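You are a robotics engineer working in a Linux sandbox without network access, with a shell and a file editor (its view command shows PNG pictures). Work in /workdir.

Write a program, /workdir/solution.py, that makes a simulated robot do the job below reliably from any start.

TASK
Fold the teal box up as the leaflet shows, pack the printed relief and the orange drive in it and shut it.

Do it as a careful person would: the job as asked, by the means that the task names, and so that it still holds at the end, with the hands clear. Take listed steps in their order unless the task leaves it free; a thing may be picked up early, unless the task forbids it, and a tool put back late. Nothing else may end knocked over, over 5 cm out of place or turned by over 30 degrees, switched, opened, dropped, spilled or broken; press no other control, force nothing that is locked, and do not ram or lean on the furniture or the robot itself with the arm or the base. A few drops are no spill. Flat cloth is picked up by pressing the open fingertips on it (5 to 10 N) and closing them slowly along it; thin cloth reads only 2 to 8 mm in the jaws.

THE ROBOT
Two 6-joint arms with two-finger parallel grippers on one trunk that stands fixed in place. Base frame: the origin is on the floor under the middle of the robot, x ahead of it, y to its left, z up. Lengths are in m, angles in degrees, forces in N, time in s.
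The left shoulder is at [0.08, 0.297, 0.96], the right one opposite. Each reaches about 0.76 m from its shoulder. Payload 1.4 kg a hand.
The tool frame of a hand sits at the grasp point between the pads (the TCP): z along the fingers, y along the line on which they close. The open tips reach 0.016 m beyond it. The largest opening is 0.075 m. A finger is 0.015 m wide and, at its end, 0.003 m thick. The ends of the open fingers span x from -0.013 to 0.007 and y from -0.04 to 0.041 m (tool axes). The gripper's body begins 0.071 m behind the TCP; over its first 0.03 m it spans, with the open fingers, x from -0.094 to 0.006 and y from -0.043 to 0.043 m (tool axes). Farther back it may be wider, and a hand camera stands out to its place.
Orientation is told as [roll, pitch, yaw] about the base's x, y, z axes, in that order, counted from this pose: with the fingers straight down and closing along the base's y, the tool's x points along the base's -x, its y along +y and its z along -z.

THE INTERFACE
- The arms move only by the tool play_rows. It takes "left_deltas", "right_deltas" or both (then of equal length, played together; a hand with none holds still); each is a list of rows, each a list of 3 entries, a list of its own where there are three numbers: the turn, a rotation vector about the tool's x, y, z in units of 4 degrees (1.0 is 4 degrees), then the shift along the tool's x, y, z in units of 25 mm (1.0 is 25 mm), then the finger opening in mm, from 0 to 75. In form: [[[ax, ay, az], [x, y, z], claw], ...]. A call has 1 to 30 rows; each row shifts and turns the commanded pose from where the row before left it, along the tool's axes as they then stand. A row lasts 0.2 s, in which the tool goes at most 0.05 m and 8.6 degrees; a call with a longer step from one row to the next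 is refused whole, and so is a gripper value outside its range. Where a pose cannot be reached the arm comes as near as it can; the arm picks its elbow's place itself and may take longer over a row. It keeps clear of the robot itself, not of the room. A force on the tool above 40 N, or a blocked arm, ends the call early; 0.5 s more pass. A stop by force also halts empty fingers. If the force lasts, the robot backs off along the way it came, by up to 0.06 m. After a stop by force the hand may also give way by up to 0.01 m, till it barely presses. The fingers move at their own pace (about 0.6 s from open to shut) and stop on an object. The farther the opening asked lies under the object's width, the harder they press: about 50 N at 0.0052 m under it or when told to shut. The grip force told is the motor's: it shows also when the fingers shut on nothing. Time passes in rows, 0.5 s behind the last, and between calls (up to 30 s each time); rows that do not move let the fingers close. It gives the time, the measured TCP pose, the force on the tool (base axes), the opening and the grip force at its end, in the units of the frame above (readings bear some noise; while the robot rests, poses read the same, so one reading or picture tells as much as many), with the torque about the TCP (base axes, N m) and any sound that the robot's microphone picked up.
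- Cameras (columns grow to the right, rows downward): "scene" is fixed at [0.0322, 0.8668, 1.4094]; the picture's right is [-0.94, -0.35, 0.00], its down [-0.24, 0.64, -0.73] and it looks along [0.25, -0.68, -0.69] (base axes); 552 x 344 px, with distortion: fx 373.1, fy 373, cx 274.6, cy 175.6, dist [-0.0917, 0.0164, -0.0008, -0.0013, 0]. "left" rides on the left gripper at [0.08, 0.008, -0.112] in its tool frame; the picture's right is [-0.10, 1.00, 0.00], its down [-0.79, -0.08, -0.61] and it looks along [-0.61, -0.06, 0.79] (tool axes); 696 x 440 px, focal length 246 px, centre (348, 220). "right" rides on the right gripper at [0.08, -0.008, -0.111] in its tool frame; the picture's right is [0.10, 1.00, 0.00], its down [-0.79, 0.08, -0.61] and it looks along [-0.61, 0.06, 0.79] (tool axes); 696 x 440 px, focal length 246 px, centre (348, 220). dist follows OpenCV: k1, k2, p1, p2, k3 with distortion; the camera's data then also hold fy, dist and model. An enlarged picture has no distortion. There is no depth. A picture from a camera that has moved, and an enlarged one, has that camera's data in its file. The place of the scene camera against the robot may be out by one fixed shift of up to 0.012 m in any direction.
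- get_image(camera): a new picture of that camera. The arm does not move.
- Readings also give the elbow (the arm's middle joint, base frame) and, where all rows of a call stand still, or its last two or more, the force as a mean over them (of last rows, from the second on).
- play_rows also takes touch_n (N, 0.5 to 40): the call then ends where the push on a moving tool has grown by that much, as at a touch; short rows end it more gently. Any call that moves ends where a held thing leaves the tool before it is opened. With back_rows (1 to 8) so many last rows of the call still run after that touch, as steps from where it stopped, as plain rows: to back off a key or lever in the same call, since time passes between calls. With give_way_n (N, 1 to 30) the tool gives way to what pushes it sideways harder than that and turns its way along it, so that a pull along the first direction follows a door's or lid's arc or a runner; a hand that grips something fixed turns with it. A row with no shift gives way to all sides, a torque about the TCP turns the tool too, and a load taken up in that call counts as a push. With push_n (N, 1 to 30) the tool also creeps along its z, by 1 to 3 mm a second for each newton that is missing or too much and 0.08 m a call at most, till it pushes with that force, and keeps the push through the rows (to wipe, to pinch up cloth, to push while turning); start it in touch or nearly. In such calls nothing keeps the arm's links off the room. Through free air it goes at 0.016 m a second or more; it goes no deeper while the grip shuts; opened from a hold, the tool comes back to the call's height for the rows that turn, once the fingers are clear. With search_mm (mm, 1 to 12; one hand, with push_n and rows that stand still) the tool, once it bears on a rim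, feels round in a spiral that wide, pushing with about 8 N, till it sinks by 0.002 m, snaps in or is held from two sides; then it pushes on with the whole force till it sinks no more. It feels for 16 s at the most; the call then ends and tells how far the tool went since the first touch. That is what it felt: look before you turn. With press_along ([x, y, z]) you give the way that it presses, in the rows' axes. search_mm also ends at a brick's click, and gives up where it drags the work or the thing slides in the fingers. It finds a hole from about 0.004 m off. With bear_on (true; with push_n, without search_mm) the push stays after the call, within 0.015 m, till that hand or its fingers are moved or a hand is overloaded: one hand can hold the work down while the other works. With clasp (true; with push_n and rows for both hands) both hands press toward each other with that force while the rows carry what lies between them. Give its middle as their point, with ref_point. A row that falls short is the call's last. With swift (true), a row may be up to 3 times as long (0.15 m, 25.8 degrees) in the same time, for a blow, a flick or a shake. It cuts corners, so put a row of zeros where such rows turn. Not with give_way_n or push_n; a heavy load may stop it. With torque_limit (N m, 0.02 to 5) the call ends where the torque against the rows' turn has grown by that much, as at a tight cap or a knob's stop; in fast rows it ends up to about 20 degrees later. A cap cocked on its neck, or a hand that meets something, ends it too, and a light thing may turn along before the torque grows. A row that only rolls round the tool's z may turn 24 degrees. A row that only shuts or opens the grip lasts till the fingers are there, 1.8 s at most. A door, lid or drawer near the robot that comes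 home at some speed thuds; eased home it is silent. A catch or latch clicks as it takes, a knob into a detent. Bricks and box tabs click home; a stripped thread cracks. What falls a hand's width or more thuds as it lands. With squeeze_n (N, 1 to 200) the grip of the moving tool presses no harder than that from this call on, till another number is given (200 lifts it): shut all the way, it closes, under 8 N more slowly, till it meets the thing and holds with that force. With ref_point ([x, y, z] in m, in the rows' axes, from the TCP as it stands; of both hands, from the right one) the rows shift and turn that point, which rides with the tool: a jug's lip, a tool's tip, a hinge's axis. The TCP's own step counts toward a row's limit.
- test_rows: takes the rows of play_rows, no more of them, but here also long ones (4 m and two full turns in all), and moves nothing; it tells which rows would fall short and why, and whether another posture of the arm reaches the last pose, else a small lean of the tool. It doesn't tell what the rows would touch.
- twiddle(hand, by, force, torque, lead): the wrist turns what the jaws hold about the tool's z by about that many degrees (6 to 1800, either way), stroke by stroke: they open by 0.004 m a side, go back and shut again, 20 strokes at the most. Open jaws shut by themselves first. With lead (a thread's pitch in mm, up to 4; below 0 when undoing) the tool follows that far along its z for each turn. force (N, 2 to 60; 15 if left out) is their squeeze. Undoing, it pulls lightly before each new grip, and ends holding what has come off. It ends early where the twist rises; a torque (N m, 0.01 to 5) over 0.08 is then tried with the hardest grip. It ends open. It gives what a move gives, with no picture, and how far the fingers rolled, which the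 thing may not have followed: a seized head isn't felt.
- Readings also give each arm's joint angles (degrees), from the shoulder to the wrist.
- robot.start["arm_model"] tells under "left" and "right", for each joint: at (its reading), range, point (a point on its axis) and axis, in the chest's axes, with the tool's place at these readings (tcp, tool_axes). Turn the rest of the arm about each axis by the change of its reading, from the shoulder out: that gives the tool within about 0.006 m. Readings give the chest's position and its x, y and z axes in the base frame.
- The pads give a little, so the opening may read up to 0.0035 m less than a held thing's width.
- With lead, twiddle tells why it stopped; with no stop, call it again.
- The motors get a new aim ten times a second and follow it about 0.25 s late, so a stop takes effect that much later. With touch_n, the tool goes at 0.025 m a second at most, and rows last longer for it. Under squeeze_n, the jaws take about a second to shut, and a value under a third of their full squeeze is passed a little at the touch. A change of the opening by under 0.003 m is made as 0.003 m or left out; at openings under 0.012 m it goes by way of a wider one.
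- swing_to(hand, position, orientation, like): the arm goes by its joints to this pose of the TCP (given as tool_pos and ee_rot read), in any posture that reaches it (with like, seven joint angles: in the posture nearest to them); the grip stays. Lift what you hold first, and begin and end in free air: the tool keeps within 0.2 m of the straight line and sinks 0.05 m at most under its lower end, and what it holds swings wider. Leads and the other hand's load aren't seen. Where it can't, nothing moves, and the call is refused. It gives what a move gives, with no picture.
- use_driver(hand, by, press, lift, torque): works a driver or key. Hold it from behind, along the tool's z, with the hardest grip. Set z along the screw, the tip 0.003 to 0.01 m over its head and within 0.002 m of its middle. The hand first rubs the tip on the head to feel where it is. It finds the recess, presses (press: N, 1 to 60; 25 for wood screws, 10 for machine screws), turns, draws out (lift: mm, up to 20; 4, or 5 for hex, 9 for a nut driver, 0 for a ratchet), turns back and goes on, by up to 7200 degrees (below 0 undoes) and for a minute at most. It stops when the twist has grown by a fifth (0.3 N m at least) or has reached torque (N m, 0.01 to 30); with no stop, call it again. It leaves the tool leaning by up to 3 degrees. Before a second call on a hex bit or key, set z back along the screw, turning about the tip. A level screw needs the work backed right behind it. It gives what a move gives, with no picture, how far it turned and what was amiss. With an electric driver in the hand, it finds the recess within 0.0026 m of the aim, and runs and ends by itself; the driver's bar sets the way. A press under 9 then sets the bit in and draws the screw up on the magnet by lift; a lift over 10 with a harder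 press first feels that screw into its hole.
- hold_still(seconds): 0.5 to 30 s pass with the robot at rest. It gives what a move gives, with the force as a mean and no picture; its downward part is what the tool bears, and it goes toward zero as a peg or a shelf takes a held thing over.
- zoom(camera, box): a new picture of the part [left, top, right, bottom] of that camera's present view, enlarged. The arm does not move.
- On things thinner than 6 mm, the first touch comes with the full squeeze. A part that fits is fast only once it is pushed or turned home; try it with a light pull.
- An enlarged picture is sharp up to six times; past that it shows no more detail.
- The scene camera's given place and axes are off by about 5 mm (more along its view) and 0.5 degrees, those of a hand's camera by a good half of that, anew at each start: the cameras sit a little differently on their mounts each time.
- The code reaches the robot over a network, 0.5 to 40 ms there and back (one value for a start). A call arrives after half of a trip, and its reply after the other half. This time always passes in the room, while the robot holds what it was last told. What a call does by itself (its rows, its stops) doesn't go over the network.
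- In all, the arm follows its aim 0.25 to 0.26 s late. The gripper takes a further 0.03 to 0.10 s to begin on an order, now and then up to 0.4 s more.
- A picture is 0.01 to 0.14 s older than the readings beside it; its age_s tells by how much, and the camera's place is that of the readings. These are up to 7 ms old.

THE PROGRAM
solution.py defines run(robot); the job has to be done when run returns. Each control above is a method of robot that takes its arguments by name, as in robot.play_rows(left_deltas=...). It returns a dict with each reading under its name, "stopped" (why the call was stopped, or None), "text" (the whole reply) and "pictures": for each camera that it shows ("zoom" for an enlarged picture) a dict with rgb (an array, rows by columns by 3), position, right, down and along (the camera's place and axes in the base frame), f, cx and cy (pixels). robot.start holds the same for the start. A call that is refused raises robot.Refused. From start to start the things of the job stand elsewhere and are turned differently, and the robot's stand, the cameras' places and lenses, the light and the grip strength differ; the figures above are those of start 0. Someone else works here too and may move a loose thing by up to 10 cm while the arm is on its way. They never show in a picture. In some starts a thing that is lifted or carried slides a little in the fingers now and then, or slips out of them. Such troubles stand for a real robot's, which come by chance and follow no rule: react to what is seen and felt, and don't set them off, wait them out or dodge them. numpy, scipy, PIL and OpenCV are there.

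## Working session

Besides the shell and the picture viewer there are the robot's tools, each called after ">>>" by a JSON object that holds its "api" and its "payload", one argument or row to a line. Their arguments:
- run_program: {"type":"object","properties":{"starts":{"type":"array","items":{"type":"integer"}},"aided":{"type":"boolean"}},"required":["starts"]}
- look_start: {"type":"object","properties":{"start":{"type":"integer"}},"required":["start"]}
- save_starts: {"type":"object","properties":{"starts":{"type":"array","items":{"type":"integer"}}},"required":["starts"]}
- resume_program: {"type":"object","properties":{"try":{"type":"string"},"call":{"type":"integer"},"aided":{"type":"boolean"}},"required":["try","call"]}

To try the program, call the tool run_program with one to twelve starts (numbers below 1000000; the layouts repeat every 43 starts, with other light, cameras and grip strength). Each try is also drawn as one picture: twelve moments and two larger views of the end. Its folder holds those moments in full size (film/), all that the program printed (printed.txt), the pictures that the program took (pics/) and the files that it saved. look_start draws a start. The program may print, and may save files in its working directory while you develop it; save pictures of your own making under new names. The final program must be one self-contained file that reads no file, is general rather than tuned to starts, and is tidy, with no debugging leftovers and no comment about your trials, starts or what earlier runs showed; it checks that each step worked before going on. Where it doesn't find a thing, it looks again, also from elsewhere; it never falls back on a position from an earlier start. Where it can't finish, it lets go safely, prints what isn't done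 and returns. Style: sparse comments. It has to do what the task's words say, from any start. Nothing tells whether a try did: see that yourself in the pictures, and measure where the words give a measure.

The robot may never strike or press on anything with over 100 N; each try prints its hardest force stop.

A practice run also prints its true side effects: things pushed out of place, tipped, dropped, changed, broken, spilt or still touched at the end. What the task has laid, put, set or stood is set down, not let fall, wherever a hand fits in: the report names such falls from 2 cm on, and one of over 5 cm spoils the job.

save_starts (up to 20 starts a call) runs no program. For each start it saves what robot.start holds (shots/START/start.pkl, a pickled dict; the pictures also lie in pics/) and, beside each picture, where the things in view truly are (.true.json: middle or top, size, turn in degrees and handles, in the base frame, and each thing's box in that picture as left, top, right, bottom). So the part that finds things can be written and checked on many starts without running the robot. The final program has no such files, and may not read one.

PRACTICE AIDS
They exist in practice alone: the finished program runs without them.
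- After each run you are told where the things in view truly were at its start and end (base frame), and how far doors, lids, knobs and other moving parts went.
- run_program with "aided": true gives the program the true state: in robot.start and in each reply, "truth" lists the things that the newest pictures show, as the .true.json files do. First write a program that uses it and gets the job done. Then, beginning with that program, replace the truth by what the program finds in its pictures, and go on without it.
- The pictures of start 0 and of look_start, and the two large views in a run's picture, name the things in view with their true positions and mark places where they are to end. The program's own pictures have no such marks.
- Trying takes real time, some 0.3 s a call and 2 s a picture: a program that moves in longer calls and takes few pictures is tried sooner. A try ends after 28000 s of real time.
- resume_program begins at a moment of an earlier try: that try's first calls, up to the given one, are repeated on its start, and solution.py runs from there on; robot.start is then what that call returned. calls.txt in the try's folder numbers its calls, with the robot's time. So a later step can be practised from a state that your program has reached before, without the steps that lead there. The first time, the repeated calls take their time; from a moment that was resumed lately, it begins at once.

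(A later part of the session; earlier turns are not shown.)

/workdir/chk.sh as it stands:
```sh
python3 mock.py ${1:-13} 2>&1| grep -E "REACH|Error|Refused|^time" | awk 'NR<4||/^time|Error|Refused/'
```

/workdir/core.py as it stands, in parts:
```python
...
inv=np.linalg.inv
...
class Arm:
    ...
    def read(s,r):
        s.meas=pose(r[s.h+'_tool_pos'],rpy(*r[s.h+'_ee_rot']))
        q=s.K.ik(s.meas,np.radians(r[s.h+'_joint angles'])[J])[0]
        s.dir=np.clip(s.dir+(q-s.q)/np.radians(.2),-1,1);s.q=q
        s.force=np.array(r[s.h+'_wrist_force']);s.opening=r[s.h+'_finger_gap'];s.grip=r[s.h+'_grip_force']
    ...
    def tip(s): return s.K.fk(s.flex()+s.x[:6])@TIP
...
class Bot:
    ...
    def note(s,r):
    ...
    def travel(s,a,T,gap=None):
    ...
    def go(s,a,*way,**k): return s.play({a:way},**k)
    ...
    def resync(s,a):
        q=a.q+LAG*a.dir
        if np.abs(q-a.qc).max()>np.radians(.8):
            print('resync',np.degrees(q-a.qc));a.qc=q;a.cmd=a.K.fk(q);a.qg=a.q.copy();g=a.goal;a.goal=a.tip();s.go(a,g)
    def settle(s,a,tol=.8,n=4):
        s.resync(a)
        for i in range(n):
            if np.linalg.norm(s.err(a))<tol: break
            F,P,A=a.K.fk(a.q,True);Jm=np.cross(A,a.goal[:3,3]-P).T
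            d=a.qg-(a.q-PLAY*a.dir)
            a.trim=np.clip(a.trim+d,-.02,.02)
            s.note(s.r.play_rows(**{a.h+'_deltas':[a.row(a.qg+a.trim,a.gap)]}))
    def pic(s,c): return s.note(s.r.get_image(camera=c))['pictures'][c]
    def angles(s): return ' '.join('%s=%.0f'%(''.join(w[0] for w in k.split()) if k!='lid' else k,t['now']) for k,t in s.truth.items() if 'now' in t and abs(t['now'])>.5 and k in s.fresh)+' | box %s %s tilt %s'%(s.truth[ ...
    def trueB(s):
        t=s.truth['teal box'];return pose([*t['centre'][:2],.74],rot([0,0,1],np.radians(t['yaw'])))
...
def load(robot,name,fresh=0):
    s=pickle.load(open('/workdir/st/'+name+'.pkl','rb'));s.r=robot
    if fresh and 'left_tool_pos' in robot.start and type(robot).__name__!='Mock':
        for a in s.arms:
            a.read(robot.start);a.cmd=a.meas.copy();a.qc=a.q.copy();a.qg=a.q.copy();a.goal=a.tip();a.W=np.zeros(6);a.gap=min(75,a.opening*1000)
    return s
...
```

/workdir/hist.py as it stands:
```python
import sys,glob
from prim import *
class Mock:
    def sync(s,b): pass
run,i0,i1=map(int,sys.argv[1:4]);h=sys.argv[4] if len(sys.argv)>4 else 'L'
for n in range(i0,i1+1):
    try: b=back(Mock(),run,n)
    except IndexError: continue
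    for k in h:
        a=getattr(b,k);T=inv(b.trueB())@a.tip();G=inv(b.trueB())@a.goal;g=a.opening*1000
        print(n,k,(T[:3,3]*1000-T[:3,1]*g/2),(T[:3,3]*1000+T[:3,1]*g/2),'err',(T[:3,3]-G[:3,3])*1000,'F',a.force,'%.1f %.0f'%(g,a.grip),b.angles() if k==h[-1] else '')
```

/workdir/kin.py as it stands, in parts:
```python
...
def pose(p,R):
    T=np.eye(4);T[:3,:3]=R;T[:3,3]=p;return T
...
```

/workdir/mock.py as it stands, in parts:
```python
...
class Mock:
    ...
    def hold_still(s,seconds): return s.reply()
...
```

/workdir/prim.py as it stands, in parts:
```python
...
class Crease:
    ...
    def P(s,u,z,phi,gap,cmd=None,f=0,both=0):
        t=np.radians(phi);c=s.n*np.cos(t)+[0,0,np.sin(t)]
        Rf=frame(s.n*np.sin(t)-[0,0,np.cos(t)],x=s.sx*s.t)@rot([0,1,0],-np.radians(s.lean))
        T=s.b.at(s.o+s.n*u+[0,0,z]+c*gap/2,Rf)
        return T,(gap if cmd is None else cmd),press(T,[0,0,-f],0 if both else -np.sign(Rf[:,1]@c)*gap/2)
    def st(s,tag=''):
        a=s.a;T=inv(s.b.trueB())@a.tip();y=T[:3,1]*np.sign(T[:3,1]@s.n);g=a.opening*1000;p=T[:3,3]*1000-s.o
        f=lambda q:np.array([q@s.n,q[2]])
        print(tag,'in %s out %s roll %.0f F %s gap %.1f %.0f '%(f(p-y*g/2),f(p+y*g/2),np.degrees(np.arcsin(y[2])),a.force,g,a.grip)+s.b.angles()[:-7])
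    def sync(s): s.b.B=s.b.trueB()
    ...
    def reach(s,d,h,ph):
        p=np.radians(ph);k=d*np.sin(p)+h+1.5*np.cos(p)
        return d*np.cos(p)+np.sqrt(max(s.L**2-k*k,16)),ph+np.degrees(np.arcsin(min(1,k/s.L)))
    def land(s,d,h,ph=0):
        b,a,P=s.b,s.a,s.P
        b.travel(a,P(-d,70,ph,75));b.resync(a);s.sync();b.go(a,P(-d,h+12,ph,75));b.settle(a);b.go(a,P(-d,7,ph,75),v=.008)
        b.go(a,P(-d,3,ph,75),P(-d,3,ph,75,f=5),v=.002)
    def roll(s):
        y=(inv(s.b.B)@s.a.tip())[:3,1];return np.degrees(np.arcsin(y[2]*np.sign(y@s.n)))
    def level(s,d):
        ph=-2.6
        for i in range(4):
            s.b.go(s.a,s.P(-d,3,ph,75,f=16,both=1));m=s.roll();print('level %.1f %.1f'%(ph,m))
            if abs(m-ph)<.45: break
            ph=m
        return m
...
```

```bash
cd /workdir; python3 hist.py 37 30 42 | cut -c1-140;  python3 hist.py 37 51 64 | cut -c1-140
```

```text
30 L [-68.9  43.6 103.7] [  3.9  61.6 103.7] err [ 1.1 -1.   3. ] F [ 0.7  0.  -0.7] 75.0 0  | box [0.38, 0.109, 0.741] -14.0 tilt 0
31 L [-68.9  43.6 103.7] [  3.9  61.6 103.7] err [ 1.1 -1.   3. ] F [ 0.7  0.  -0.7] 75.0 0  | box [0.38, 0.109, 0.741] -14.0 tilt 0
32 L [ 44.9 105.6  89.3] [  5.2 169.2  91.1] err [-53.  -82.6  21.9] F [-2.1 -0.1 -0.7] 75.0 0  | box [0.38, 0.109, 0.741] -14.0 tilt 0
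33 L [115.7 220.1  70.6] [ 40.7 220.   73.5] err [0.2 0.1 3.7] F [-0.6  0.3 -0.5] 75.0 0  | box [0.38, 0.109, 0.741] -14.0 tilt 0
34 L [117.6 219.   66.8] [ 42.6 219.2  70.1] err [ 2.  -0.9  0.2] F [-2.7 -1.2  0.7] 75.0 0  | box [0.38, 0.109, 0.741] -14.0 tilt 0
35 L [117.3 218.2   8.3] [ 42.4 218.5  11.9] err [ 1.7 -1.6 -0.2] F [-0.2  0.2  0.7] 75.0 0  | box [0.38, 0.109, 0.741] -14.0 tilt 0
36 L [113.9 220.6   5.4] [ 39.  220.1   9.4] err [-1.6  0.4 -2.9] F [0.4 0.5 0.4] 75.0 0  | box [0.38, 0.109, 0.741] -14.0 tilt 0
37 L [114.6 221.7   7.9] [ 39.6 221.3  11.5] err [-1.   1.5 -0.6] F [-1.9  0.3  0.2] 75.0 0  | box [0.38, 0.109, 0.741] -14.0 tilt 0
38 L [116.4 222.1  11.1] [ 41.4 221.8  14.1] err [0.9 2.  2.3] F [1.3 0.  0.3] 75.0 0  | box [0.38, 0.109, 0.741] -14.0 tilt 0
39 L [114.8 221.1   9.4] [ 39.9 221.   12.6] err [-0.7  1.1  0.7] F [ 0.1 -0.8  0. ] 75.0 0  | box [0.38, 0.109, 0.741] -14.0 tilt 0
40 L [114.8 220.9   9.4] [ 39.8 220.9  12.7] err [-0.8  0.9  0.7] F [ 0.5  0.1 -0.1] 75.0 0  | box [0.38, 0.109, 0.741] -14.0 tilt 0
41 L [113.4 221.1   6. ] [ 38.5 220.8   9.4] err [-2.1  1.   2.4] F [0.5 0.  0.7] 75.0 0  | box [0.38, 0.109, 0.741] -14.0 tilt 0
42 L [115.  222.2  -1.6] [ 40.1 221.7   1.4] err [-0.5  2.  -1.4] F [-2.5  0.1  5. ] 75.0 0  | box [0.38, 0.109, 0.742] -14.0 tilt 0
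51 L [ 47.5 220.8   9.5] [ 35.2 220.5   3. ] err [-2.1  1.6 -0.3] F [-1.1  0.9 14.7] 13.9 0 rlw=3 | box [0.383, 0.11, 0.742] -15.0 tilt 0
52 L [ 45.  220.2   8. ] [ 35.9 220.    3.3] err [-2.9  1.  -0.9] F [-0.1  0.4 15.3] 10.3 0 rlw=3 | box [0.383, 0.11, 0.742] -15.0 tilt 0
53 L [ 45.1 220.1   8. ] [ 36.  219.9   3.3] err [-2.9  0.9 -0.9] F [-0.1  0.4 15.4] 10.3 0 rlw=4 | box [0.383, 0.11, 0.742] -15.0 tilt 0
54 L [105.1 222.4  14.4] [ 35.2 220.5   8.5] err [-1.5  1.9  0.4] F [ 0.2 -0.7  0.5] 70.1 0 rlw=4 | box [0.383, 0.11, 0.742] -15.0 tilt 0
55 L [100.3 221.9  74.5] [ 30.5 219.9  68.1] err [-1.   1.4  0.5] F [2.  0.4 0. ] 70.1 0 rlw=4 | box [0.383, 0.11, 0.742] -15.0 tilt 0
56 L [47.5 77.7 69.2] [ 66.1 150.3  68. ] err [-30.8  84.2   0.3] F [-2.5  0.2  0. ] 75.0 0 rlw=4 | box [0.383, 0.11, 0.742] -15.0 tilt 0
57 L [50.4 28.5 70.9] [125.4  30.6  67.8] err [ 0.3 -0.3  1.1] F [ 3.  -0.9  1.2] 75.0 0 rlw=4 | box [0.383, 0.11, 0.742] -15.0 tilt 0
58 L [54.3 30.  11.8] [129.2  30.7   8.3] err [ 1.   0.3 -0.3] F [-0.6 -0.1  0.6] 75.0 0 rlw=4 | box [0.383, 0.11, 0.742] -15.0 tilt 0
59 L [52.3 29.5 12. ] [127.2  29.2   8.5] err [-1.  -0.6 -0.1] F [-0.7  0.4 -1. ] 75.0 0 rlw=4 | box [0.383, 0.11, 0.742] -15.0 tilt 0
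60 L [52.1 30.  11.7] [127.   29.7   8.1] err [-1.2 -0.2 -0.4] F [ 1.1 -0.5 -0.1] 75.0 0 rlw=4 | box [0.383, 0.11, 0.742] -15.0 tilt 0
61 L [54.3 29.5 13. ] [129.3  29.3   9.9] err [ 1.1 -0.6  1.1] F [-0.4 -0.7 -0.2] 75.0 0 rlw=4 | box [0.383, 0.11, 0.742] -15.0 tilt 0
62 L [54.6 29.2 12.7] [129.6  28.9   9.7] err [ 1.3 -0.9  0.9] F [ 1.3  0.2 -0.1] 75.0 0 rlw=4 | box [0.383, 0.11, 0.742] -15.0 tilt 0
63 L [53.  29.8 12.9] [128.   30.1   9.6] err [-0.3 -0.   1. ] F [ 1.5 -1.   0.5] 75.0 0 rlw=4 | box [0.383, 0.11, 0.742] -15.0 tilt 0
64 L [51.7 29.5  7.9] [126.7  29.4   4.7] err [-1.6 -0.6  1. ] F [-0.9  1.4  0. ] 75.0 0 rlw=4 | box [0.383, 0.11, 0.742] -15.0 tilt 0
```

```bash
cd /workdir; python3 hist.py 37 43 45 | cut -c1-140;  python3 hist.py 37 65 71 | cut -c1-140; python3 hist.py 36 36 38 | cut -c1-140;python3 hist.py 36 49 56 | cut -c1-140
```

```text
43 L [116.3 222.7  -0.4] [ 41.5 222.2   2.6] err [ 0.8  2.4 -0.2] F [-1.2  0.1 16.5] 74.9 0  | box [0.38, 0.109, 0.742] -14.0 tilt 0
44 L [114.1 222.8  -0.3] [ 41.1 222.3   2.4] err [ 3.   2.8 -0.2] F [ 1.7  0.5 17.2] 73.0 15 rlw=1 | box [0.381, 0.109, 0.742] -14.0 tilt 0
45 L [ 88.8 223.6  28.7] [ 41.9 223.5   3.2] err [ 1.5  3.8 -1.6] F [ 3.1 -0.2 13.3] 53.4 0 rlw=4 | box [0.381, 0.109, 0.742] -14.0 tilt 0
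65 L [52.9 29.   2.6] [127.8  29.   -0.5] err [-0.4 -1.  -0.3] F [-0.3 -0.2  7.2] 75.0 0 rlw=4 | box [0.383, 0.11, 0.741] -15.0 tilt 0
66 L [54.4 28.4  4.3] [129.3  28.2   1.7] err [ 1.1 -1.7  1.7] F [ 2.4 -1.3 16.1] 74.9 0 rlw=4 | box [0.383, 0.11, 0.741] -15.0 tilt 0
67 L [54.  28.   3.9] [128.9  27.9   1.9] err [ 0.7 -2.1  1.2] F [ 1.8 -1.8 15.5] 74.9 0 rlw=4 | box [0.383, 0.11, 0.741] -15.0 tilt 0
68 L [53.7 27.6  3.6] [128.6  27.4   2.4] err [ 0.4 -2.5  1. ] F [ 1.  -1.6 14.9] 74.9 0 rlw=4 | box [0.383, 0.11, 0.741] -15.0 tilt 0
69 L [53.9 27.6  4. ] [128.8  27.4   3.4] err [ 0.5 -2.5  1.3] F [ 3.9 -0.6 16.4] 74.9 0 rlw=4 | box [0.383, 0.11, 0.741] -15.0 tilt 0
70 L [57.1 28.5  3.8] [115.4  28.7   3.5] err [-1.1 -1.1  1.2] F [-1.3  1.1 16.3] 58.3 6 rbe=1 rlw=4 | box [0.384, 0.11, 0.741] -15.0 tilt 0
71 L [57.8 26.6  4.2] [100.7  26.9  26.5] err [-5.8 -2.7 -1.3] F [ 0.   0.3 14.9] 48.3 0 fw=1 rbe=1 rfe=1 rlw=4 | box [0.385, 0.11, 0.741] -
36 L [115.8 219.7   9.4] [ 40.9 219.9  12. ] err [ 0.3 -0.2 -0. ] F [-1.3  0.4  0.8] 75.0 0  | box [0.38, 0.109, 0.741] -14.0 tilt 0
37 L [116.3 220.3   6.5] [ 41.4 220.5   9.2] err [0.8 0.4 2.2] F [ 1.1  0.9 -0.3] 75.0 0  | box [0.38, 0.109, 0.741] -14.0 tilt 0
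38 L [116.8 221.4  -0.2] [ 41.8 221.5   1.9] err [ 1.3  1.5 -0.8] F [ 0.6 -0.2  7.3] 75.0 0  | box [0.38, 0.109, 0.742] -14.0 tilt 0
49 L [ 54.5 223.2   4.7] [ 50.  223.1   2.3] err [ 1.8  4.2 -2.1] F [ 3.9 -0.3 15.8] 5.1 0  | box [0.384, 0.11, 0.742] -15.0 tilt 0
50 L [ 54.4 223.2   4.8] [ 49.9 223.2   2.4] err [ 1.6  4.2 -2.1] F [ 2.1 -0.4 15.8] 5.1 0  | box [0.384, 0.11, 0.742] -15.0 tilt 0
51 L [122.3 219.2  19.8] [ 53.1 219.   13.2] err [0.6 0.3 5.4] F [ 1.4  1.  -1.6] 69.5 0  | box [0.381, 0.11, 0.742] -14.0 tilt 0
52 L [120.6 217.4  80.9] [ 51.4 217.5  74.2] err [ 4.2 -1.3  6.7] F [-1.5 -0.9 -0.2] 69.5 0  | box [0.381, 0.11, 0.742] -14.0 tilt 0
53 L [57.3 73.4 73.6] [ 77.5 145.1  73.1] err [-22.7  80.4   4.7] F [-2.  -0.3  0.2] 74.5 0  | box [0.381, 0.11, 0.742] -14.0 tilt 0
54 L [53.7 27.8 71.9] [128.2  27.8  69.4] err [ 0.9 -1.   2. ] F [-2.5  1.3  0.2] 74.5 0  | box [0.381, 0.11, 0.742] -14.0 tilt 0
55 L [52.  28.4 14.4] [126.4  28.4  12. ] err [-1.6 -1.6  2.5] F [-1.4  0.9  1. ] 74.5 0  | box [0.381, 0.11, 0.742] -14.0 tilt 0
56 L [52.9 29.1 10.8] [127.3  29.    8.1] err [-0.7 -0.9 -1.2] F [-0.5  0.5 -1. ] 74.5 0  | box [0.381, 0.11, 0.742] -14.0 tilt 0
```

```bash
cd /workdir; python3 - <<'E'
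s=open('core.py').read()
s=s.replace("def settle(s,a,tol=.8,n=4)","def settle(s,a,tol=2,n=2)").replace("np.radians(.8):\n            print('resync'","np.radians(1.3):\n            print('resync'")
open('core.py','w').write(s)
s=open('prim.py').read()
s=s.replace("0 if both else -np.sign(Rf[:,1]@c)*gap/2)","(both-1)*np.sign(Rf[:,1]@c)*gap/2)")
s=s[:s.index('    def level(')]+'''    def tips(s):
        T=inv(s.b.B)@s.a.tip();y=T[2,1]*np.sign(T[:3,1]@s.n)*s.a.opening*500
        return T[2,3]*1000-y,T[2,3]*1000+y
    def level(s,d,N):
        b,a,P=s.b,s.a,s.P
        b.go(a,P(-d,8,-6,75,f=5,both=2),P(-d,8,-6,75,f=N,both=2));zo=s.tips()[1];s.st('outer')
        b.go(a,P(-d,3,-2,75,f=N,both=1),P(-d,3,1,75,f=N));zi=s.tips()[0];s.st('inner')
        ph=np.degrees((zo-zi)/75);c=ph-(s.roll()-1)-1
        b.go(a,P(-d,3,c,75,f=N));print('level %.1f cmd %.1f got %.1f'%(ph,c,s.roll()))
        return c
    def lift(s,N=18,top=28):
        b,a,P,L=s.b,s.a,s.P,s.L;d=70-L;s.land(d,0,-3);p0=s.level(d,N)
        h=0;g=s.reach(d,h,0)[0]
        b.go(a,P(-d,3,p0,g,g-1,f=N),*[P(-d,3,p0,g,g-12,f=N)]*3,squeeze_n=14);s.st('sq')
        d+=np.clip(a.opening*1000+1-g,-8,3)
        for k in (10,20,28):
            way=[]
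            for ph in np.linspace(k-10,k,3)[1:]:
                g,t=s.reach(d,h,ph);way.append(P(-d,3,ph,g,g-9,f=N))
            b.go(a,*way);s.st('roll %.0f %.0f'%(g,t))
        b.go(a,P(-d,3,ph,min(g+10,75),75,f=12),P(-d,3,ph,min(g+20,75),75,f=10),P(-d,3,ph,75,f=8),P(-d,3,ph/2,75,f=6),P(-d,3,2,75,f=2),P(-d,7,0,75));s.st('rest')
'''
s=s.replace("s.b.angles()[:-7])","s.b.angles().split('|')[0])")
open('prim.py','w').write(s)
E
cat > solution.py <<'E'
import sys; sys.path.insert(0,'/workdir')
from prim import *
def run(robot):
    b=load(robot,'drag13',1);b.n=29;a=b.L;b.go(a,a.goal@pose([0,0,-.06],np.eye(3)))
    b.pic("scene");b.B=b.trueB()
    for o,n,L,sx in (([77.1,220],[1,0],33.5,-1),([-77.1,220],[-1,0],33.5,1),([81.5,50],[1,0],41.8,1),([0,292.5],[0,1],32,-1)):
        c=Crease(b,a,o,n,L,sx=sx);c.lift();b.go(a,a.goal@pose([0,0,-.06],np.eye(3)))
E
sh chk.sh
```

```text
REACH left [436.6 370.6 798.5] 0.0212 0.2 [-17.7  29.6 106.8  45.2  88.6 117.8]
REACH left [439.8 373.8 786.6] 0.0425 0.2 [-17.7  31.  107.6  42.9  88.6 117.8]
REACH left [443.  377.  774.8] 0.0637 0.2 [-17.7  32.5 108.4  40.7  88.6 117.8]
time 88.10000000000048
```

```bash
cd /workdir; sed -i 's/\[0,1\],32,-1/[0,1],32,1/' solution.py; sh chk.sh
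```

```text
time 83.30000000000042
```

>>> {"api": "resume_program", "payload": {
  "try": "runs/017_start13",
  "call": 29,
  "aided": true
}}

```text
start 13: the program ran to its end; ended at 145 s after 58 calls; force stops 0; side effects: none; picture: runs/038_start13/film.png
truly, at the start (base frame, m): teal box middle [0.419, 0.055, 0.741], turned -10.0 degrees; printed relief middle [0.403, -0.168, 0.752], turned 171.0 degrees; teal box inside top [0.419, 0.056, 0.743], turned -10.0 degrees; orange drive middle [0.538, -0.239, 0.749], turned 114.0 degrees; teal box left side middle [0.317, 0.073, 0.741], turned to 0.0 degrees (shut 90.0, open 0.0); teal box left back ear middle [0.337, 0.179, 0.741], turned to 0.0 degrees (shut 90.0, open 0.0); teal box left front ear middle [0.298, -0.035, 0.741], turned to -0.0 degrees (shut 90.0, open 0.0); teal box back wall middle [0.438, 0.161, 0.741], turned to -0.0 degrees (shut 90.0, open 0.0); teal box front wall middle [0.399, -0.052, 0.741], turned to -0.0 degrees (shut 90.0, open 0.0); teal box wall top middle [0.395, -0.076, 0.741], turned to 0.0 degrees (shut 90.0, open 0.0); teal box inner wall middle [0.39, -0.1, 0.741], turned to 0.0 degrees (shut 90.0, open 0.0); teal box right side middle [0.52, 0.036, 0.741], turned to 0.0 degrees (shut 90.0, open 0.0); teal box left lid wing middle [0.365, 0.282, 0.741], turned to 0.0 degrees (shut 90.0, open 0.0); teal box right back ear middle [0.539, 0.142, 0.741], turned to 0.0 degrees (shut 90.0, open 0.0); teal box lid middle [0.457, 0.262, 0.741], turned to 0.0 degrees (shut 90.0, open 0.0); teal box right front ear middle [0.5, -0.072, 0.741], turned to -0.0 degrees (shut 90.0, open 0.0)
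truly, at the end (base frame, m): teal box middle [0.379, 0.114, 0.742], turned -14.0 degrees; printed relief middle [0.403, -0.168, 0.752], turned 171.0 degrees; teal box inside top [0.379, 0.116, 0.743], turned -14.0 degrees; orange drive middle [0.538, -0.239, 0.749], turned 114.0 degrees; teal box lid flap middle [0.451, 0.415, 0.745], turned to 12.4 degrees (shut 90.0, open 0.0); teal box lid middle [0.428, 0.32, 0.741], turned to 0.0 degrees (shut 90.0, open 0.0); teal box right lid wing middle [0.52, 0.301, 0.742], turned to 0.2 degrees (shut 90.0, open 0.0); teal box left lid wing middle [0.338, 0.345, 0.743], turned to 4.1 degrees (shut 90.0, open 0.0); teal box back wall middle [0.404, 0.22, 0.742], turned to -0.0 degrees (shut 90.0, open 0.0); teal box right back ear middle [0.504, 0.195, 0.746], turned to 0.2 degrees (shut 90.0, open 0.0); teal box left back ear middle [0.304, 0.243, 0.742], turned to 0.2 degrees (shut 90.0, open 0.0); teal box right side middle [0.479, 0.09, 0.746], turned to 11.8 degrees (shut 90.0, open 0.0); teal box left side middle [0.278, 0.139, 0.742], turned to 0.2 degrees (shut 90.0, open 0.0); teal box inner wall middle [0.342, -0.039, 0.742], turned to 0.0 degrees (shut 90.0, open 0.0); teal box wall top middle [0.348, -0.015, 0.742], turned to 0.0 degrees (shut 90.0, open 0.0); teal box front wall middle [0.353, 0.009, 0.742], turned to 0.1 degrees (shut 90.0, open 0.0)
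truly, parts that move: teal box left side turns from 90 (shut) to 0 (open) degrees: 0 at the start, 0 to 0.2 on the way, 0.2 at the end; teal box left back ear turns from 90 (shut) to 0 (open) degrees: 0 at the start, 0 to 0.2 on the way, 0.2 at the end; teal box left front ear turns from 90 (shut) to 0 (open) degrees: -0 at the start, -0 to -0 on the way, 0 at the end; teal box back wall turns from 90 (shut) to 0 (open) degrees: -0 at the start, -0.1 to 0.2 on the way, -0 at the end; teal box front wall turns from 90 (shut) to 0 (open) degrees: -0 at the start, -0 to 0.1 on the way, 0.1 at the end; teal box wall top turns from 90 (shut) to 0 (open) degrees: 0 at the start, 0 to 0 on the way, 0 at the end; teal box inner wall turns from 90 (shut) to 0 (open) degrees: 0 at the start, 0 to 0 on the way, 0 at the end; teal box right side turns from 90 (shut) to 0 (open) degrees: 0 at the start, 0 to 21.6 on the way, 11.8 at the end
 15.8] gap 74.9 0  
inner in [-33.1   2.8] out [41.8  4.5] roll 1 F [ 1.7  0.3 16. ] gap 74.9 0  
level -1.8 cmd -3.2 got -2.3
sq in [-33.1   2.6] out [38.   0.3] roll -2 F [ 1.5 -0.5 16.1] gap 71.1 10 rlw=1 
roll 71 24 in [-31.7   3. ] out [28.9 14.4] roll 11 F [ 0.6 -0.7 16.1] gap 61.7 0  
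roll 66 46 in [-31.4   3.6] out [22.8 24.4] roll 21 F [ 1.4  1.  14.7] gap 58.1 0  
roll 61 64 in [-36.    3.5] out [ 8.5 27.8] roll 29 F [ 2.1 -0.4 12. ] gap 50.7 0  
rest in [-38.1   8.1] out [36.9  8.4] roll 0 F [-1.1 -0.5  0.6] gap 75.0 0  
outer in [-35.    8.2] out [39.5  0.5] roll -6 F [-0.2 -0.5 16.5] gap 74.9 0  
inner in [-34.1   2.8] out [40.9  4.6] roll 1 F [-0.4  0.2 15.1] gap 75.0 0  
level -1.8 cmd -3.2 got -2.0
sq in [-30.8   3. ] out [32.8  1. ] roll -2 F [-1.5 -0.6 17.9] gap 63.6 14  
roll 63 22 in [-31.7   3.2] out [23.4 13. ] roll 10 F [ 0.   0.2 15.6] gap 55.9 0 llw=4 
roll 61 41 in [-30.1   3.3] out [19.1 20.8] roll 20 F [-2.   0.1 15.8] gap 52.2 0 llw=4 
roll 57 56 in [-29.5   3.7] out [13.4 26.6] roll 28 F [-2.3  0.3 16.5] gap 48.6 0 llw=4 
rest in [-34.5   9.7] out [40.2  9.3] roll -0 F [ 1.1 -0.3 -1.3] gap 74.7 0 llw=4 
outer in [-26.4   9.4] out [47.7  1.7] roll -6 F [ 0.9  1.3 16.6] gap 74.5 0 llw=4 
inner in [-25.9   3.7] out [48.8  5.1] roll 1 F [ 0.1 -0.8 18. ] gap 74.7 0 llw=4 
level -1.5 cmd -2.6 got -2.2
sq in [-26.7   3.3] out [42.1  1.4] roll -2 F [-0.9  0.  16.6] gap 68.8 14 rs=1 llw=4 
roll 69 19 in [-24.9   4. ] out [40.6 16.5] roll 11 F [ 0.7 -1.  17.6] gap 66.7 11 rs=22 llw=4 
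roll 67 35 in [-22.7   4.3] out [31.7 24.7] roll 21 F [ 1.3 -1.1 15.4] gap 58.1 0 rs=12 llw=4 
roll 64 48 in [-21.4   4.2] out [26.4 30.4] roll 29 F [ 2.4  0.  11.8] gap 54.5 0 rs=12 llw=4 
rest in [-29.4   9.5] out [45.6  9.6] roll 0 F [-2.2  1.1  0.3] gap 75.0 0 rs=12 llw=4 
outer in [-36.4   7.8] out [38.1  0.4] roll -6 F [ 0.  -0.2 16.1] gap 74.9 0 rs=12 llw=4 
inner in [-36.5   2.9] out [38.5  4.9] roll 1 F [ 0.5 -0.1 16.5] gap 75.0 0 rs=12 llw=4 
level -2.0 cmd -3.5 got -1.9
sq in [-34.2   2.7] out [31.7  0.6] roll -2 F [ 0.4  0.5 16.5] gap 65.9 8 rs=12 llw=4 
roll 66 24 in [-35.7   3.1] out [27.6 14.1] roll 10 F [ 0.3  1.4 16.2] gap 64.2 9 rs=12 llw=4 lf=24 
roll 62 45 in [-36.1   3.4] out [15.9 22. ] roll 20 F [ 1.2  0.  15.2] gap 55.3 0 rs=12 llw=4 lf=12 
roll 57 62 in [-36.4   3.6] out [ 6.3 25.8] roll 27 F [ 0.8  1.  15. ] gap 48.1 0 rs=12 llw=4 lf=12 
rest in [-39.2   8.4] out [35.8  8.5] roll 0 F [-1.7  0.   0.1] gap 75.0 0 rs=12 llw=4 lf=12
```

```bash
cd /workdir
python3 - <<'E'
s=open('prim.py').read()
s=s[:s.index('    def level(')]+'''    def stroke(s,th,end=140,N=18,top=28,hold=0):
        b,a,P,L=s.b,s.a,s.P,s.L;h=L*np.sin(np.radians(th));d=min(70-L*np.cos(np.radians(th)),44);low=th<7
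        p0=-3.2 if low else -1;s.sync()
        b.go(a,P(-d,h+12,p0,75));b.settle(a);b.go(a,P(-d,7,p0,75),v=.008)
        b.go(a,P(-d,3,p0,75),P(-d,3,p0,75,f=5),P(-d,3,p0,75,f=N),v=.002)
        g=s.reach(d,h,0)[0];t,p=np.radians([end,top]);last=(d*np.sin(t)+1.5)/np.sin(t-p)-2
        way=[P(-d,3,p0,g,g-12,f=N)]*3
        for ph in ([-2.8,-2.4,-2,-1.6,-1.2,-.6,0,2,7,14,21,top] if low else np.linspace(0,top,8)[1:]):
            g,t=s.reach(d,h,max(ph,0))
            if t-ph>65: g=max(g-8,d*np.cos(np.radians(ph))+2)
            way.append(P(-d,3,ph,g,g-12 if th<20 else last,f=N))
        b.go(a,*way,way[-1],squeeze_n=14 if low else 9);s.st('roll %.0f %.0f'%(g,t));g=a.opening*1000
        if th>=20 and g<d*np.cos(p)+8:
            b.go(a,*[P(-d,3,top,last+3,last,f=N)]*4,squeeze_n=14);s.st('over');g=a.opening*1000
            for i in range(hold): b.note(b.r.hold_still(seconds=30))
        b.go(a,P(-d,3,top,min(g+10,75),min(g+20,75),f=12),P(-d,3,top,min(g+20,75),min(g+35,75),f=10),P(-d,3,top-4,65,70,f=8),P(-d,3,top/2,75,f=6),P(-d,4,7,75,f=2),P(-d,12,0,75))
        s.st('rest')
    def lift(s,name,end=140,hold=0):
        b,a=s.b,s.a;b.travel(a,s.P(-30,70,0,75));b.resync(a)
        for i in range(8):
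            b.pic(a.h);th=b.truth[name]['now']
            if th>65: break
            s.stroke(th,end,hold=hold)
        b.go(a,a.goal@pose([0,0,-.06],np.eye(3)))
'''
open('prim.py','w').write(s)
E
cat > solution.py <<'E'
import sys; sys.path.insert(0,'/workdir')
from prim import *
def run(robot):
    b=load(robot,'drag13',1);b.n=29;a=b.L;b.go(a,a.goal@pose([0,0,-.06],np.eye(3)))
    b.pic("scene");b.B=b.trueB()
    Crease(b,a,[77.1,220],[1,0],33.5,sx=-1).lift('right lid wing',165)
    Crease(b,a,[81.5,40],[1,0],41.8,sx=1).lift('right side')
    Crease(b,a,[-81.5,20],[-1,0],41.8,sx=-1).lift('left side')
E
sed -i "s/b.truth\[name\]\['now'\]/b.truth.get(name,{}).get('now',0)/" prim.py; sh chk.sh
```

```text
time 243.59999999999624
```

>>> {"api": "resume_program", "payload": {
  "try": "runs/017_start13",
  "call": 29,
  "aided": true
}}

```text
start 13: the program ran to its end; ended at 288 s after 180 calls; force stops 0; side effects: none; picture: runs/039_start13/film.png
truly, at the start (base frame, m): teal box middle [0.419, 0.055, 0.741], turned -10.0 degrees; printed relief middle [0.403, -0.168, 0.752], turned 171.0 degrees; teal box inside top [0.419, 0.056, 0.743], turned -10.0 degrees; orange drive middle [0.538, -0.239, 0.749], turned 114.0 degrees; teal box left side middle [0.317, 0.073, 0.741], turned to 0.0 degrees (shut 90.0, open 0.0); teal box left back ear middle [0.337, 0.179, 0.741], turned to 0.0 degrees (shut 90.0, open 0.0); teal box left front ear middle [0.298, -0.035, 0.741], turned to -0.0 degrees (shut 90.0, open 0.0); teal box back wall middle [0.438, 0.161, 0.741], turned to -0.0 degrees (shut 90.0, open 0.0); teal box front wall middle [0.399, -0.052, 0.741], turned to -0.0 degrees (shut 90.0, open 0.0); teal box wall top middle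 [0.395, -0.076, 0.741], turned to 0.0 degrees (shut 90.0, open 0.0); teal box inner wall middle [0.39, -0.1, 0.741], turned to 0.0 degrees (shut 90.0, open 0.0); teal box right side middle [0.52, 0.036, 0.741], turned to 0.0 degrees (shut 90.0, open 0.0); teal box left lid wing middle [0.365, 0.282, 0.741], turned to 0.0 degrees (shut 90.0, open 0.0); teal box right back ear middle [0.539, 0.142, 0.741], turned to 0.0 degrees (shut 90.0, open 0.0); teal box lid middle [0.457, 0.262, 0.741], turned to 0.0 degrees (shut 90.0, open 0.0); teal box right front ear middle [0.5, -0.072, 0.741], turned to -0.0 degrees (shut 90.0, open 0.0)
truly, at the end (base frame, m): teal box middle [0.289, 0.104, 0.741], turned -4.0 degrees; printed relief middle [0.403, -0.168, 0.752], turned 171.0 degrees; teal box inside top [0.289, 0.106, 0.743], turned -4.0 degrees; orange drive middle [0.538, -0.239, 0.749], turned 114.0 degrees; teal box left side middle [0.186, 0.111, 0.742], turned to 0.2 degrees (shut 90.0, open 0.0); teal box right side middle [0.378, 0.098, 0.762], turned to 70.7 degrees (shut 90.0, open 0.0); teal box front wall middle [0.282, -0.004, 0.742], turned to 0.4 degrees (shut 90.0, open 0.0); teal box back wall middle [0.296, 0.212, 0.742], turned to 0.1 degrees (shut 90.0, open 0.0); teal box left back ear middle [0.194, 0.218, 0.742], turned to 0.2 degrees (shut 90.0, open 0.0); teal box left front ear middle [0.179, 0.001, 0.742], turned to 0.0 degrees (shut 90.0, open 0.0); teal box wall top middle [0.28, -0.029, 0.742], turned to -0.0 degrees (shut 90.0, open 0.0); teal box right back ear middle [0.385, 0.206, 0.762], turned to 0.0 degrees (shut 90.0, open 0.0); teal box right front ear middle [0.37, -0.012, 0.762], turned to -0.3 degrees (shut 90.0, open 0.0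); teal box inner wall middle [0.279, -0.053, 0.742], turned to -0.0 degrees (shut 90.0, open 0.0); teal box lid middle [0.303, 0.315, 0.742], turned to -0.2 degrees (shut 90.0, open 0.0); teal box left lid wing middle [0.21, 0.324, 0.742], turned to 0.4 degrees (shut 90.0, open 0.0)
truly, parts that move: teal box left side turns from 90 (shut) to 0 (open) degrees: 0 at the start, 0 to 0.2 on the way, 0.2 at the end; teal box left back ear turns from 90 (shut) to 0 (open) degrees: 0 at the start, 0 to 0.2 on the way, 0.2 at the end; teal box left front ear turns from 90 (shut) to 0 (open) degrees: -0 at the start, -0 to 0.2 on the way, 0 at the end; teal box back wall turns from 90 (shut) to 0 (open) degrees: -0 at the start, -0.4 to 0.3 on the way, 0.1 at the end; teal box front wall turns from 90 (shut) to 0 (open) degrees: -0 at the start, -0 to 0.6 on the way, 0.4 at the end; teal box wall top turns from 90 (shut) to 0 (open) degrees: 0 at the start, 0 to 0 on the way, -0 at the end; teal box inner wall turns from 90 (shut) to 0 (open) degrees: 0 at the start, 0 to 0 on the way, -0 at the end; teal box right side turns from 90 (shut) to 0 (open) degrees: 0 at the start, 0 to 131.5 on the way, 70.7 at the end
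2  13.7] out [50.8 13.9] roll 0 F [-1.4 -0.5 -0.3] gap 75.0 0 rs=43 rlw=75 
roll 37 118 in [-38.1   4.8] out [-6.9 21.7] roll 28 F [ 1.2  0.  16.8] gap 35.5 0 rs=114 rlw=75 
over in [-36.4   4.7] out [-12.   17.9] roll 28 F [ 2.3  0.1 12.5] gap 27.7 3 rs=126 rlw=75 
rest in [-38.9  13. ] out [36.1 13.1] roll 0 F [-1.6  0.   0.6] gap 75.0 0 fw=1 rs=64 rlw=75 
roll 41 118 in [-43.1   4.5] out [-14.8  19.3] roll 28 F [ 0.5 -0.6 15.8] gap 31.9 2 rs=131 rlw=75 
over in [-43.2   4.5] out [-15.1  19.3] roll 28 F [ 1.9  0.  17.4] gap 31.7 2 rs=132 rlw=75 
rest in [-45.4  12.8] out [29.6 12.7] roll -0 F [-1.6  0.7 -0.2] gap 75.0 0 rs=71 rlw=75 
resync [-2.9  2.  -3.3  1.4  0.  -2.9]
resync [ -4.9  -8.5 -10.1  19.7  -2.9  -4.8]
roll 64 49 in [-104.7   70.7] out [-56.1  85.8] roll 17 F [ 0.  -0.9 -0.4] gap 51.1 0 rs=71 rlw=75 
rest in [-85.6 109. ] out [-10.9 102.8] roll -5 F [ 0.8 -0.6 -0.1] gap 74.9 0 rs=71 
resync [ -5.4  -9.2 -13.9  19.5   1.9  -5.8]
roll 64 49 in [-120.5   72. ] out [-69.5  82. ] roll 11 F [-0.6  0.3 -0.3] gap 52.1 0 rs=71 rlw=75 
rest in [-95.9 106.2] out [-22.4  91.9] roll -11 F [ 0.8 -0.6 -0.3] gap 74.9 0 rs=71 
resync [ -3.7  -8.9 -11.7  13.9   7.2  -4.8]
roll 64 49 in [-126.3   70.6] out [-73.2  78. ] roll 8 F [-0.2  0.2 -0.3] gap 53.8 0 rs=71 rlw=75 
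rest in [-98.7 103.5] out [-26.   85.1] roll -14 F [-1.1  0.  -0.5] gap 75.0 0 rs=71 
resync [-2.2 -8.9 -9.8 10.4 10.1 -4.1]
roll 64 49 in [-129.4   71.2] out [-78.9  76.1] roll 5 F [ 0.3  0.4 -0.3] gap 50.9 0 rs=71 rlw=75 
rest in [-100.3  101.9] out [-28.3  81. ] roll -16 F [ 0.7 -1.  -0.3] gap 74.9 0 rs=71 
resync [-1.5 -8.4 -8.8  8.  12.  -3.7]
roll 64 49 in [-130.   76.] out [-79.4  79.4] roll 4 F [ 0.  -0.5 -0.5] gap 50.9 0 rs=71 rlw=75 
rest in [-100.2  104.7] out [-29.   81.3] roll -18 F [ 0.7 -1.4 -0.7] gap 74.9 0 rs=71 
resync [-0.8 -9.4 -7.6  7.1 13.3 -3.5]
roll 64 49 in [-130.5   76.2] out [-79.9  78.7] roll 3 F [-0.1 -0.3 -0.2] gap 50.9 0 rs=71 rlw=75 
rest in [-101.5  106.8] out [-31.2  82.4] roll -19 F [ 0.4  1.7 -0.3] gap 74.5 0 rs=71 
resync [-0.1 -9.1 -7.7  6.3 14.7 -3. ]
roll 64 49 in [-134.4   84.7] out [-81.1  85.4] roll 1 F [-0.6  0.7 -0.4] gap 53.6 0 rs=71 rlw=75 
rest in [-103.3  110.7] out [-33.7  83.6] roll -21 F [ 1.  -0.2  0. ] gap 74.7 0 rs=71 
resync [ 0.9 -9.5 -7.3  5.5 16.6 -3.2]
roll 64 49 in [-135.6   86.4] out [-82.2  85. ] roll -2 F [-0.7 -0.2  0. ] gap 53.6 0 rs=71 rlw=75 
rest in [-104.8  113.4] out [-36.3  83.7] roll -23 F [0.2 0.1 0.6] gap 74.7 0 rs=71
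```

```bash
cd /workdir; cut -c1-125 runs/039_start13/printed.txt | head -28;  python3 hist.py 39 31 125 | awk 'NR%4==0' | sed 's/.*F \[[^]]*\]//' | cut -c1-90
```

```text
roll 60 61 in [-31.9   3.6] out [10.7 26.8] roll 29 F [ 4.2 -0.4  8.9] gap 48.5 0 rlw=5 
rest in [-35.4  15.9] out [39.6 16.2] roll 0 F [-3.2  1.   1.3] gap 75.0 0 rlw=5 
roll 58 68 in [-27.4   3.8] out [13.3 25.8] roll 28 F [ 2.6 -0.1 10. ] gap 46.2 0 rlw=30 
rest in [-27.8  16.7] out [47.2 16.9] roll 0 F [-1.6 -0.2  0.5] gap 75.0 0 rlw=30 
roll 38 118 in [-16.2   4.1] out [24.2 27.4] roll 30 F [ 3.1 -0.6  8.4] gap 46.7 2 rlw=61 
rest in [-23.7  14.9] out [50.9 15.2] roll 0 F [-1.4  0.3  0. ] gap 74.7 0 rlw=37 
roll 40 118 in [1.5 4.6] out [26.2 18.2] roll 29 F [ 2.6 -1.6 11.8] gap 28.3 12 rlw=61 
over in [-0.5  3.8] out [23.6 17.6] roll 30 F [ 3.8 -1.3 13.6] gap 27.9 9 rlw=62 
rest in [-0.5 15.1] out [71.9 15.3] roll 0 F [-2.1  0.   0.7] gap 73.0 0 rlw=42 
roll 41 118 in [-37.2   2.6] out [-8.3 18.3] roll 29 F [4.2 0.5 9.5] gap 32.9 2 rlw=120 
over in [-35.6   2.6] out [-19.2  11.7] roll 29 F [ 4.7 -0.9  9.2] gap 18.8 0 rlw=150 
rest in [-32.9  15.8] out [40.1 15.8] roll -0 F [-1.   0.2  0.5] gap 73.0 0 lf=1 rlw=76 
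roll 64 48 in [-22.7   4.3] out [23.5 28.9] roll 28 F [ 1.3 -0.2 15.8] gap 52.4 0 rs=6 rlw=75 
rest in [-27.   13.1] out [48.  13.1] roll 0 F [-1.8  0.7 -0.4] gap 75.0 0 rs=6 rlw=75 
roll 62 55 in [-13.3   4.5] out [30.7 28.6] roll 29 F [ 2.3  1.2 12.3] gap 50.2 0 rs=21 rlw=75 
rest in [-19.7  14.1] out [55.3 14.3] roll 0 F [-1.7  0.6 -0.2] gap 75.0 0 rs=21 rlw=75 
roll 56 75 in [-0.   4.9] out [34.2 23.5] roll 29 F [ 3.2  0.1 12.8] gap 39.0 14 rs=44 rlw=75 
rest in [-10.1  12.1] out [64.9 12.3] roll 0 F [-0.8  0.6 -0.6] gap 75.0 0 rs=27 rlw=75 
roll 51 86 in [-11.6   4.7] out [27.6 25.9] roll 28 F [ 3.2  0.5 10.8] gap 44.6 2 rs=62 rlw=75 
rest in [-11.8  14.9] out [62.9 15.1] roll 0 F [ 0.1  0.1 -0.8] gap 74.7 0 rs=36 rlw=75 
roll 34 118 in [-25.2   3.9] out [10.5 24.4] roll 30 F [ 5.1 -0.5 11.2] gap 41.2 1 rs=88 rlw=75 
rest in [-24.2  13.7] out [50.8 13.9] roll 0 F [-1.4 -0.5 -0.3] gap 75.0 0 rs=43 rlw=75 
roll 37 118 in [-38.1   4.8] out [-6.9 21.7] roll 28 F [ 1.2  0.  16.8] gap 35.5 0 rs=114 rlw=75 
over in [-36.4   4.7] out [-12.   17.9] roll 28 F [ 2.3  0.1 12.5] gap 27.7 3 rs=126 rlw=75 
rest in [-38.9  13. ] out [36.1 13.1] roll 0 F [-1.6  0.   0.6] gap 75.0 0 fw=1 rs=64 rlw=75 
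roll 41 118 in [-43.1   4.5] out [-14.8  19.3] roll 28 F [ 0.5 -0.6 15.8] gap 31.9 2 rs=131 rlw=75 
over in [-43.2   4.5] out [-15.1  19.3] roll 28 F [ 1.9  0.  17.4] gap 31.7 2 rs=132 rlw=75 
rest in [-45.4  12.8] out [29.6 12.7] roll -0 F [-1.6  0.7 -0.2] gap 75.0 0 rs=71 rlw=75 
 75.0 0  | box [0.38, 0.109, 0.741] -14.0 tilt 0
 48.5 0 rlw=5 | box [0.381, 0.109, 0.742] -14.0 tilt 0
 75.0 0 rlw=5 | box [0.381, 0.109, 0.742] -14.0 tilt 0
 46.2 0 rlw=30 | box [0.379, 0.109, 0.742] -14.0 tilt 0
 75.0 0 rlw=30 | box [0.378, 0.11, 0.742] -13.0 tilt 0
 46.7 2 rlw=61 | box [0.372, 0.108, 0.742] -10.0 tilt 0
 74.7 0 rlw=37 | box [0.371, 0.107, 0.742] -10.0 tilt 0
 28.3 12 rlw=61 | box [0.358, 0.103, 0.742] -4.0 tilt 0
 73.0 0 rlw=42 | box [0.356, 0.102, 0.742] -3.0 tilt 0
 73.0 0 rlw=42 | box [0.356, 0.102, 0.742] -3.0 tilt 0
 73.0 0 lf=1 rlw=76 | box [0.351, 0.102, 0.742] -2.0 tilt 0
 73.0 0 rlw=76 | box [0.351, 0.102, 0.742] -2.0 tilt 0
 73.0 0 rlw=76 | box [0.351, 0.102, 0.742] -2.0 tilt 0
 75.0 0 rs=6 rlw=75 | box [0.351, 0.102, 0.741] -2.0 tilt 0
 75.0 0 rs=6 rlw=75 | box [0.351, 0.102, 0.741] -2.0 tilt 0
 75.0 0 rs=21 rlw=75 | box [0.343, 0.102, 0.741] -3.0 tilt 0
 75.0 0 rs=21 rlw=75 | box [0.343, 0.102, 0.741] -3.0 tilt 0
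 75.0 0 rs=27 rlw=75 | box [0.321, 0.103, 0.741] -4.0 tilt 0
 75.0 0 rs=27 rlw=75 | box [0.321, 0.103, 0.741] -4.0 tilt 0
 74.7 0 rs=36 rlw=75 | box [0.301, 0.104, 0.742] -4.0 tilt 0
 41.2 1 rs=88 rlw=75 | box [0.294, 0.104, 0.741] -4.0 tilt 0
 75.0 0 rs=43 rlw=75 | box [0.289, 0.104, 0.741] -4.0 tilt 0
 27.7 3 rs=126 rlw=75 | box [0.29, 0.104, 0.741] -4.0 tilt 0
```

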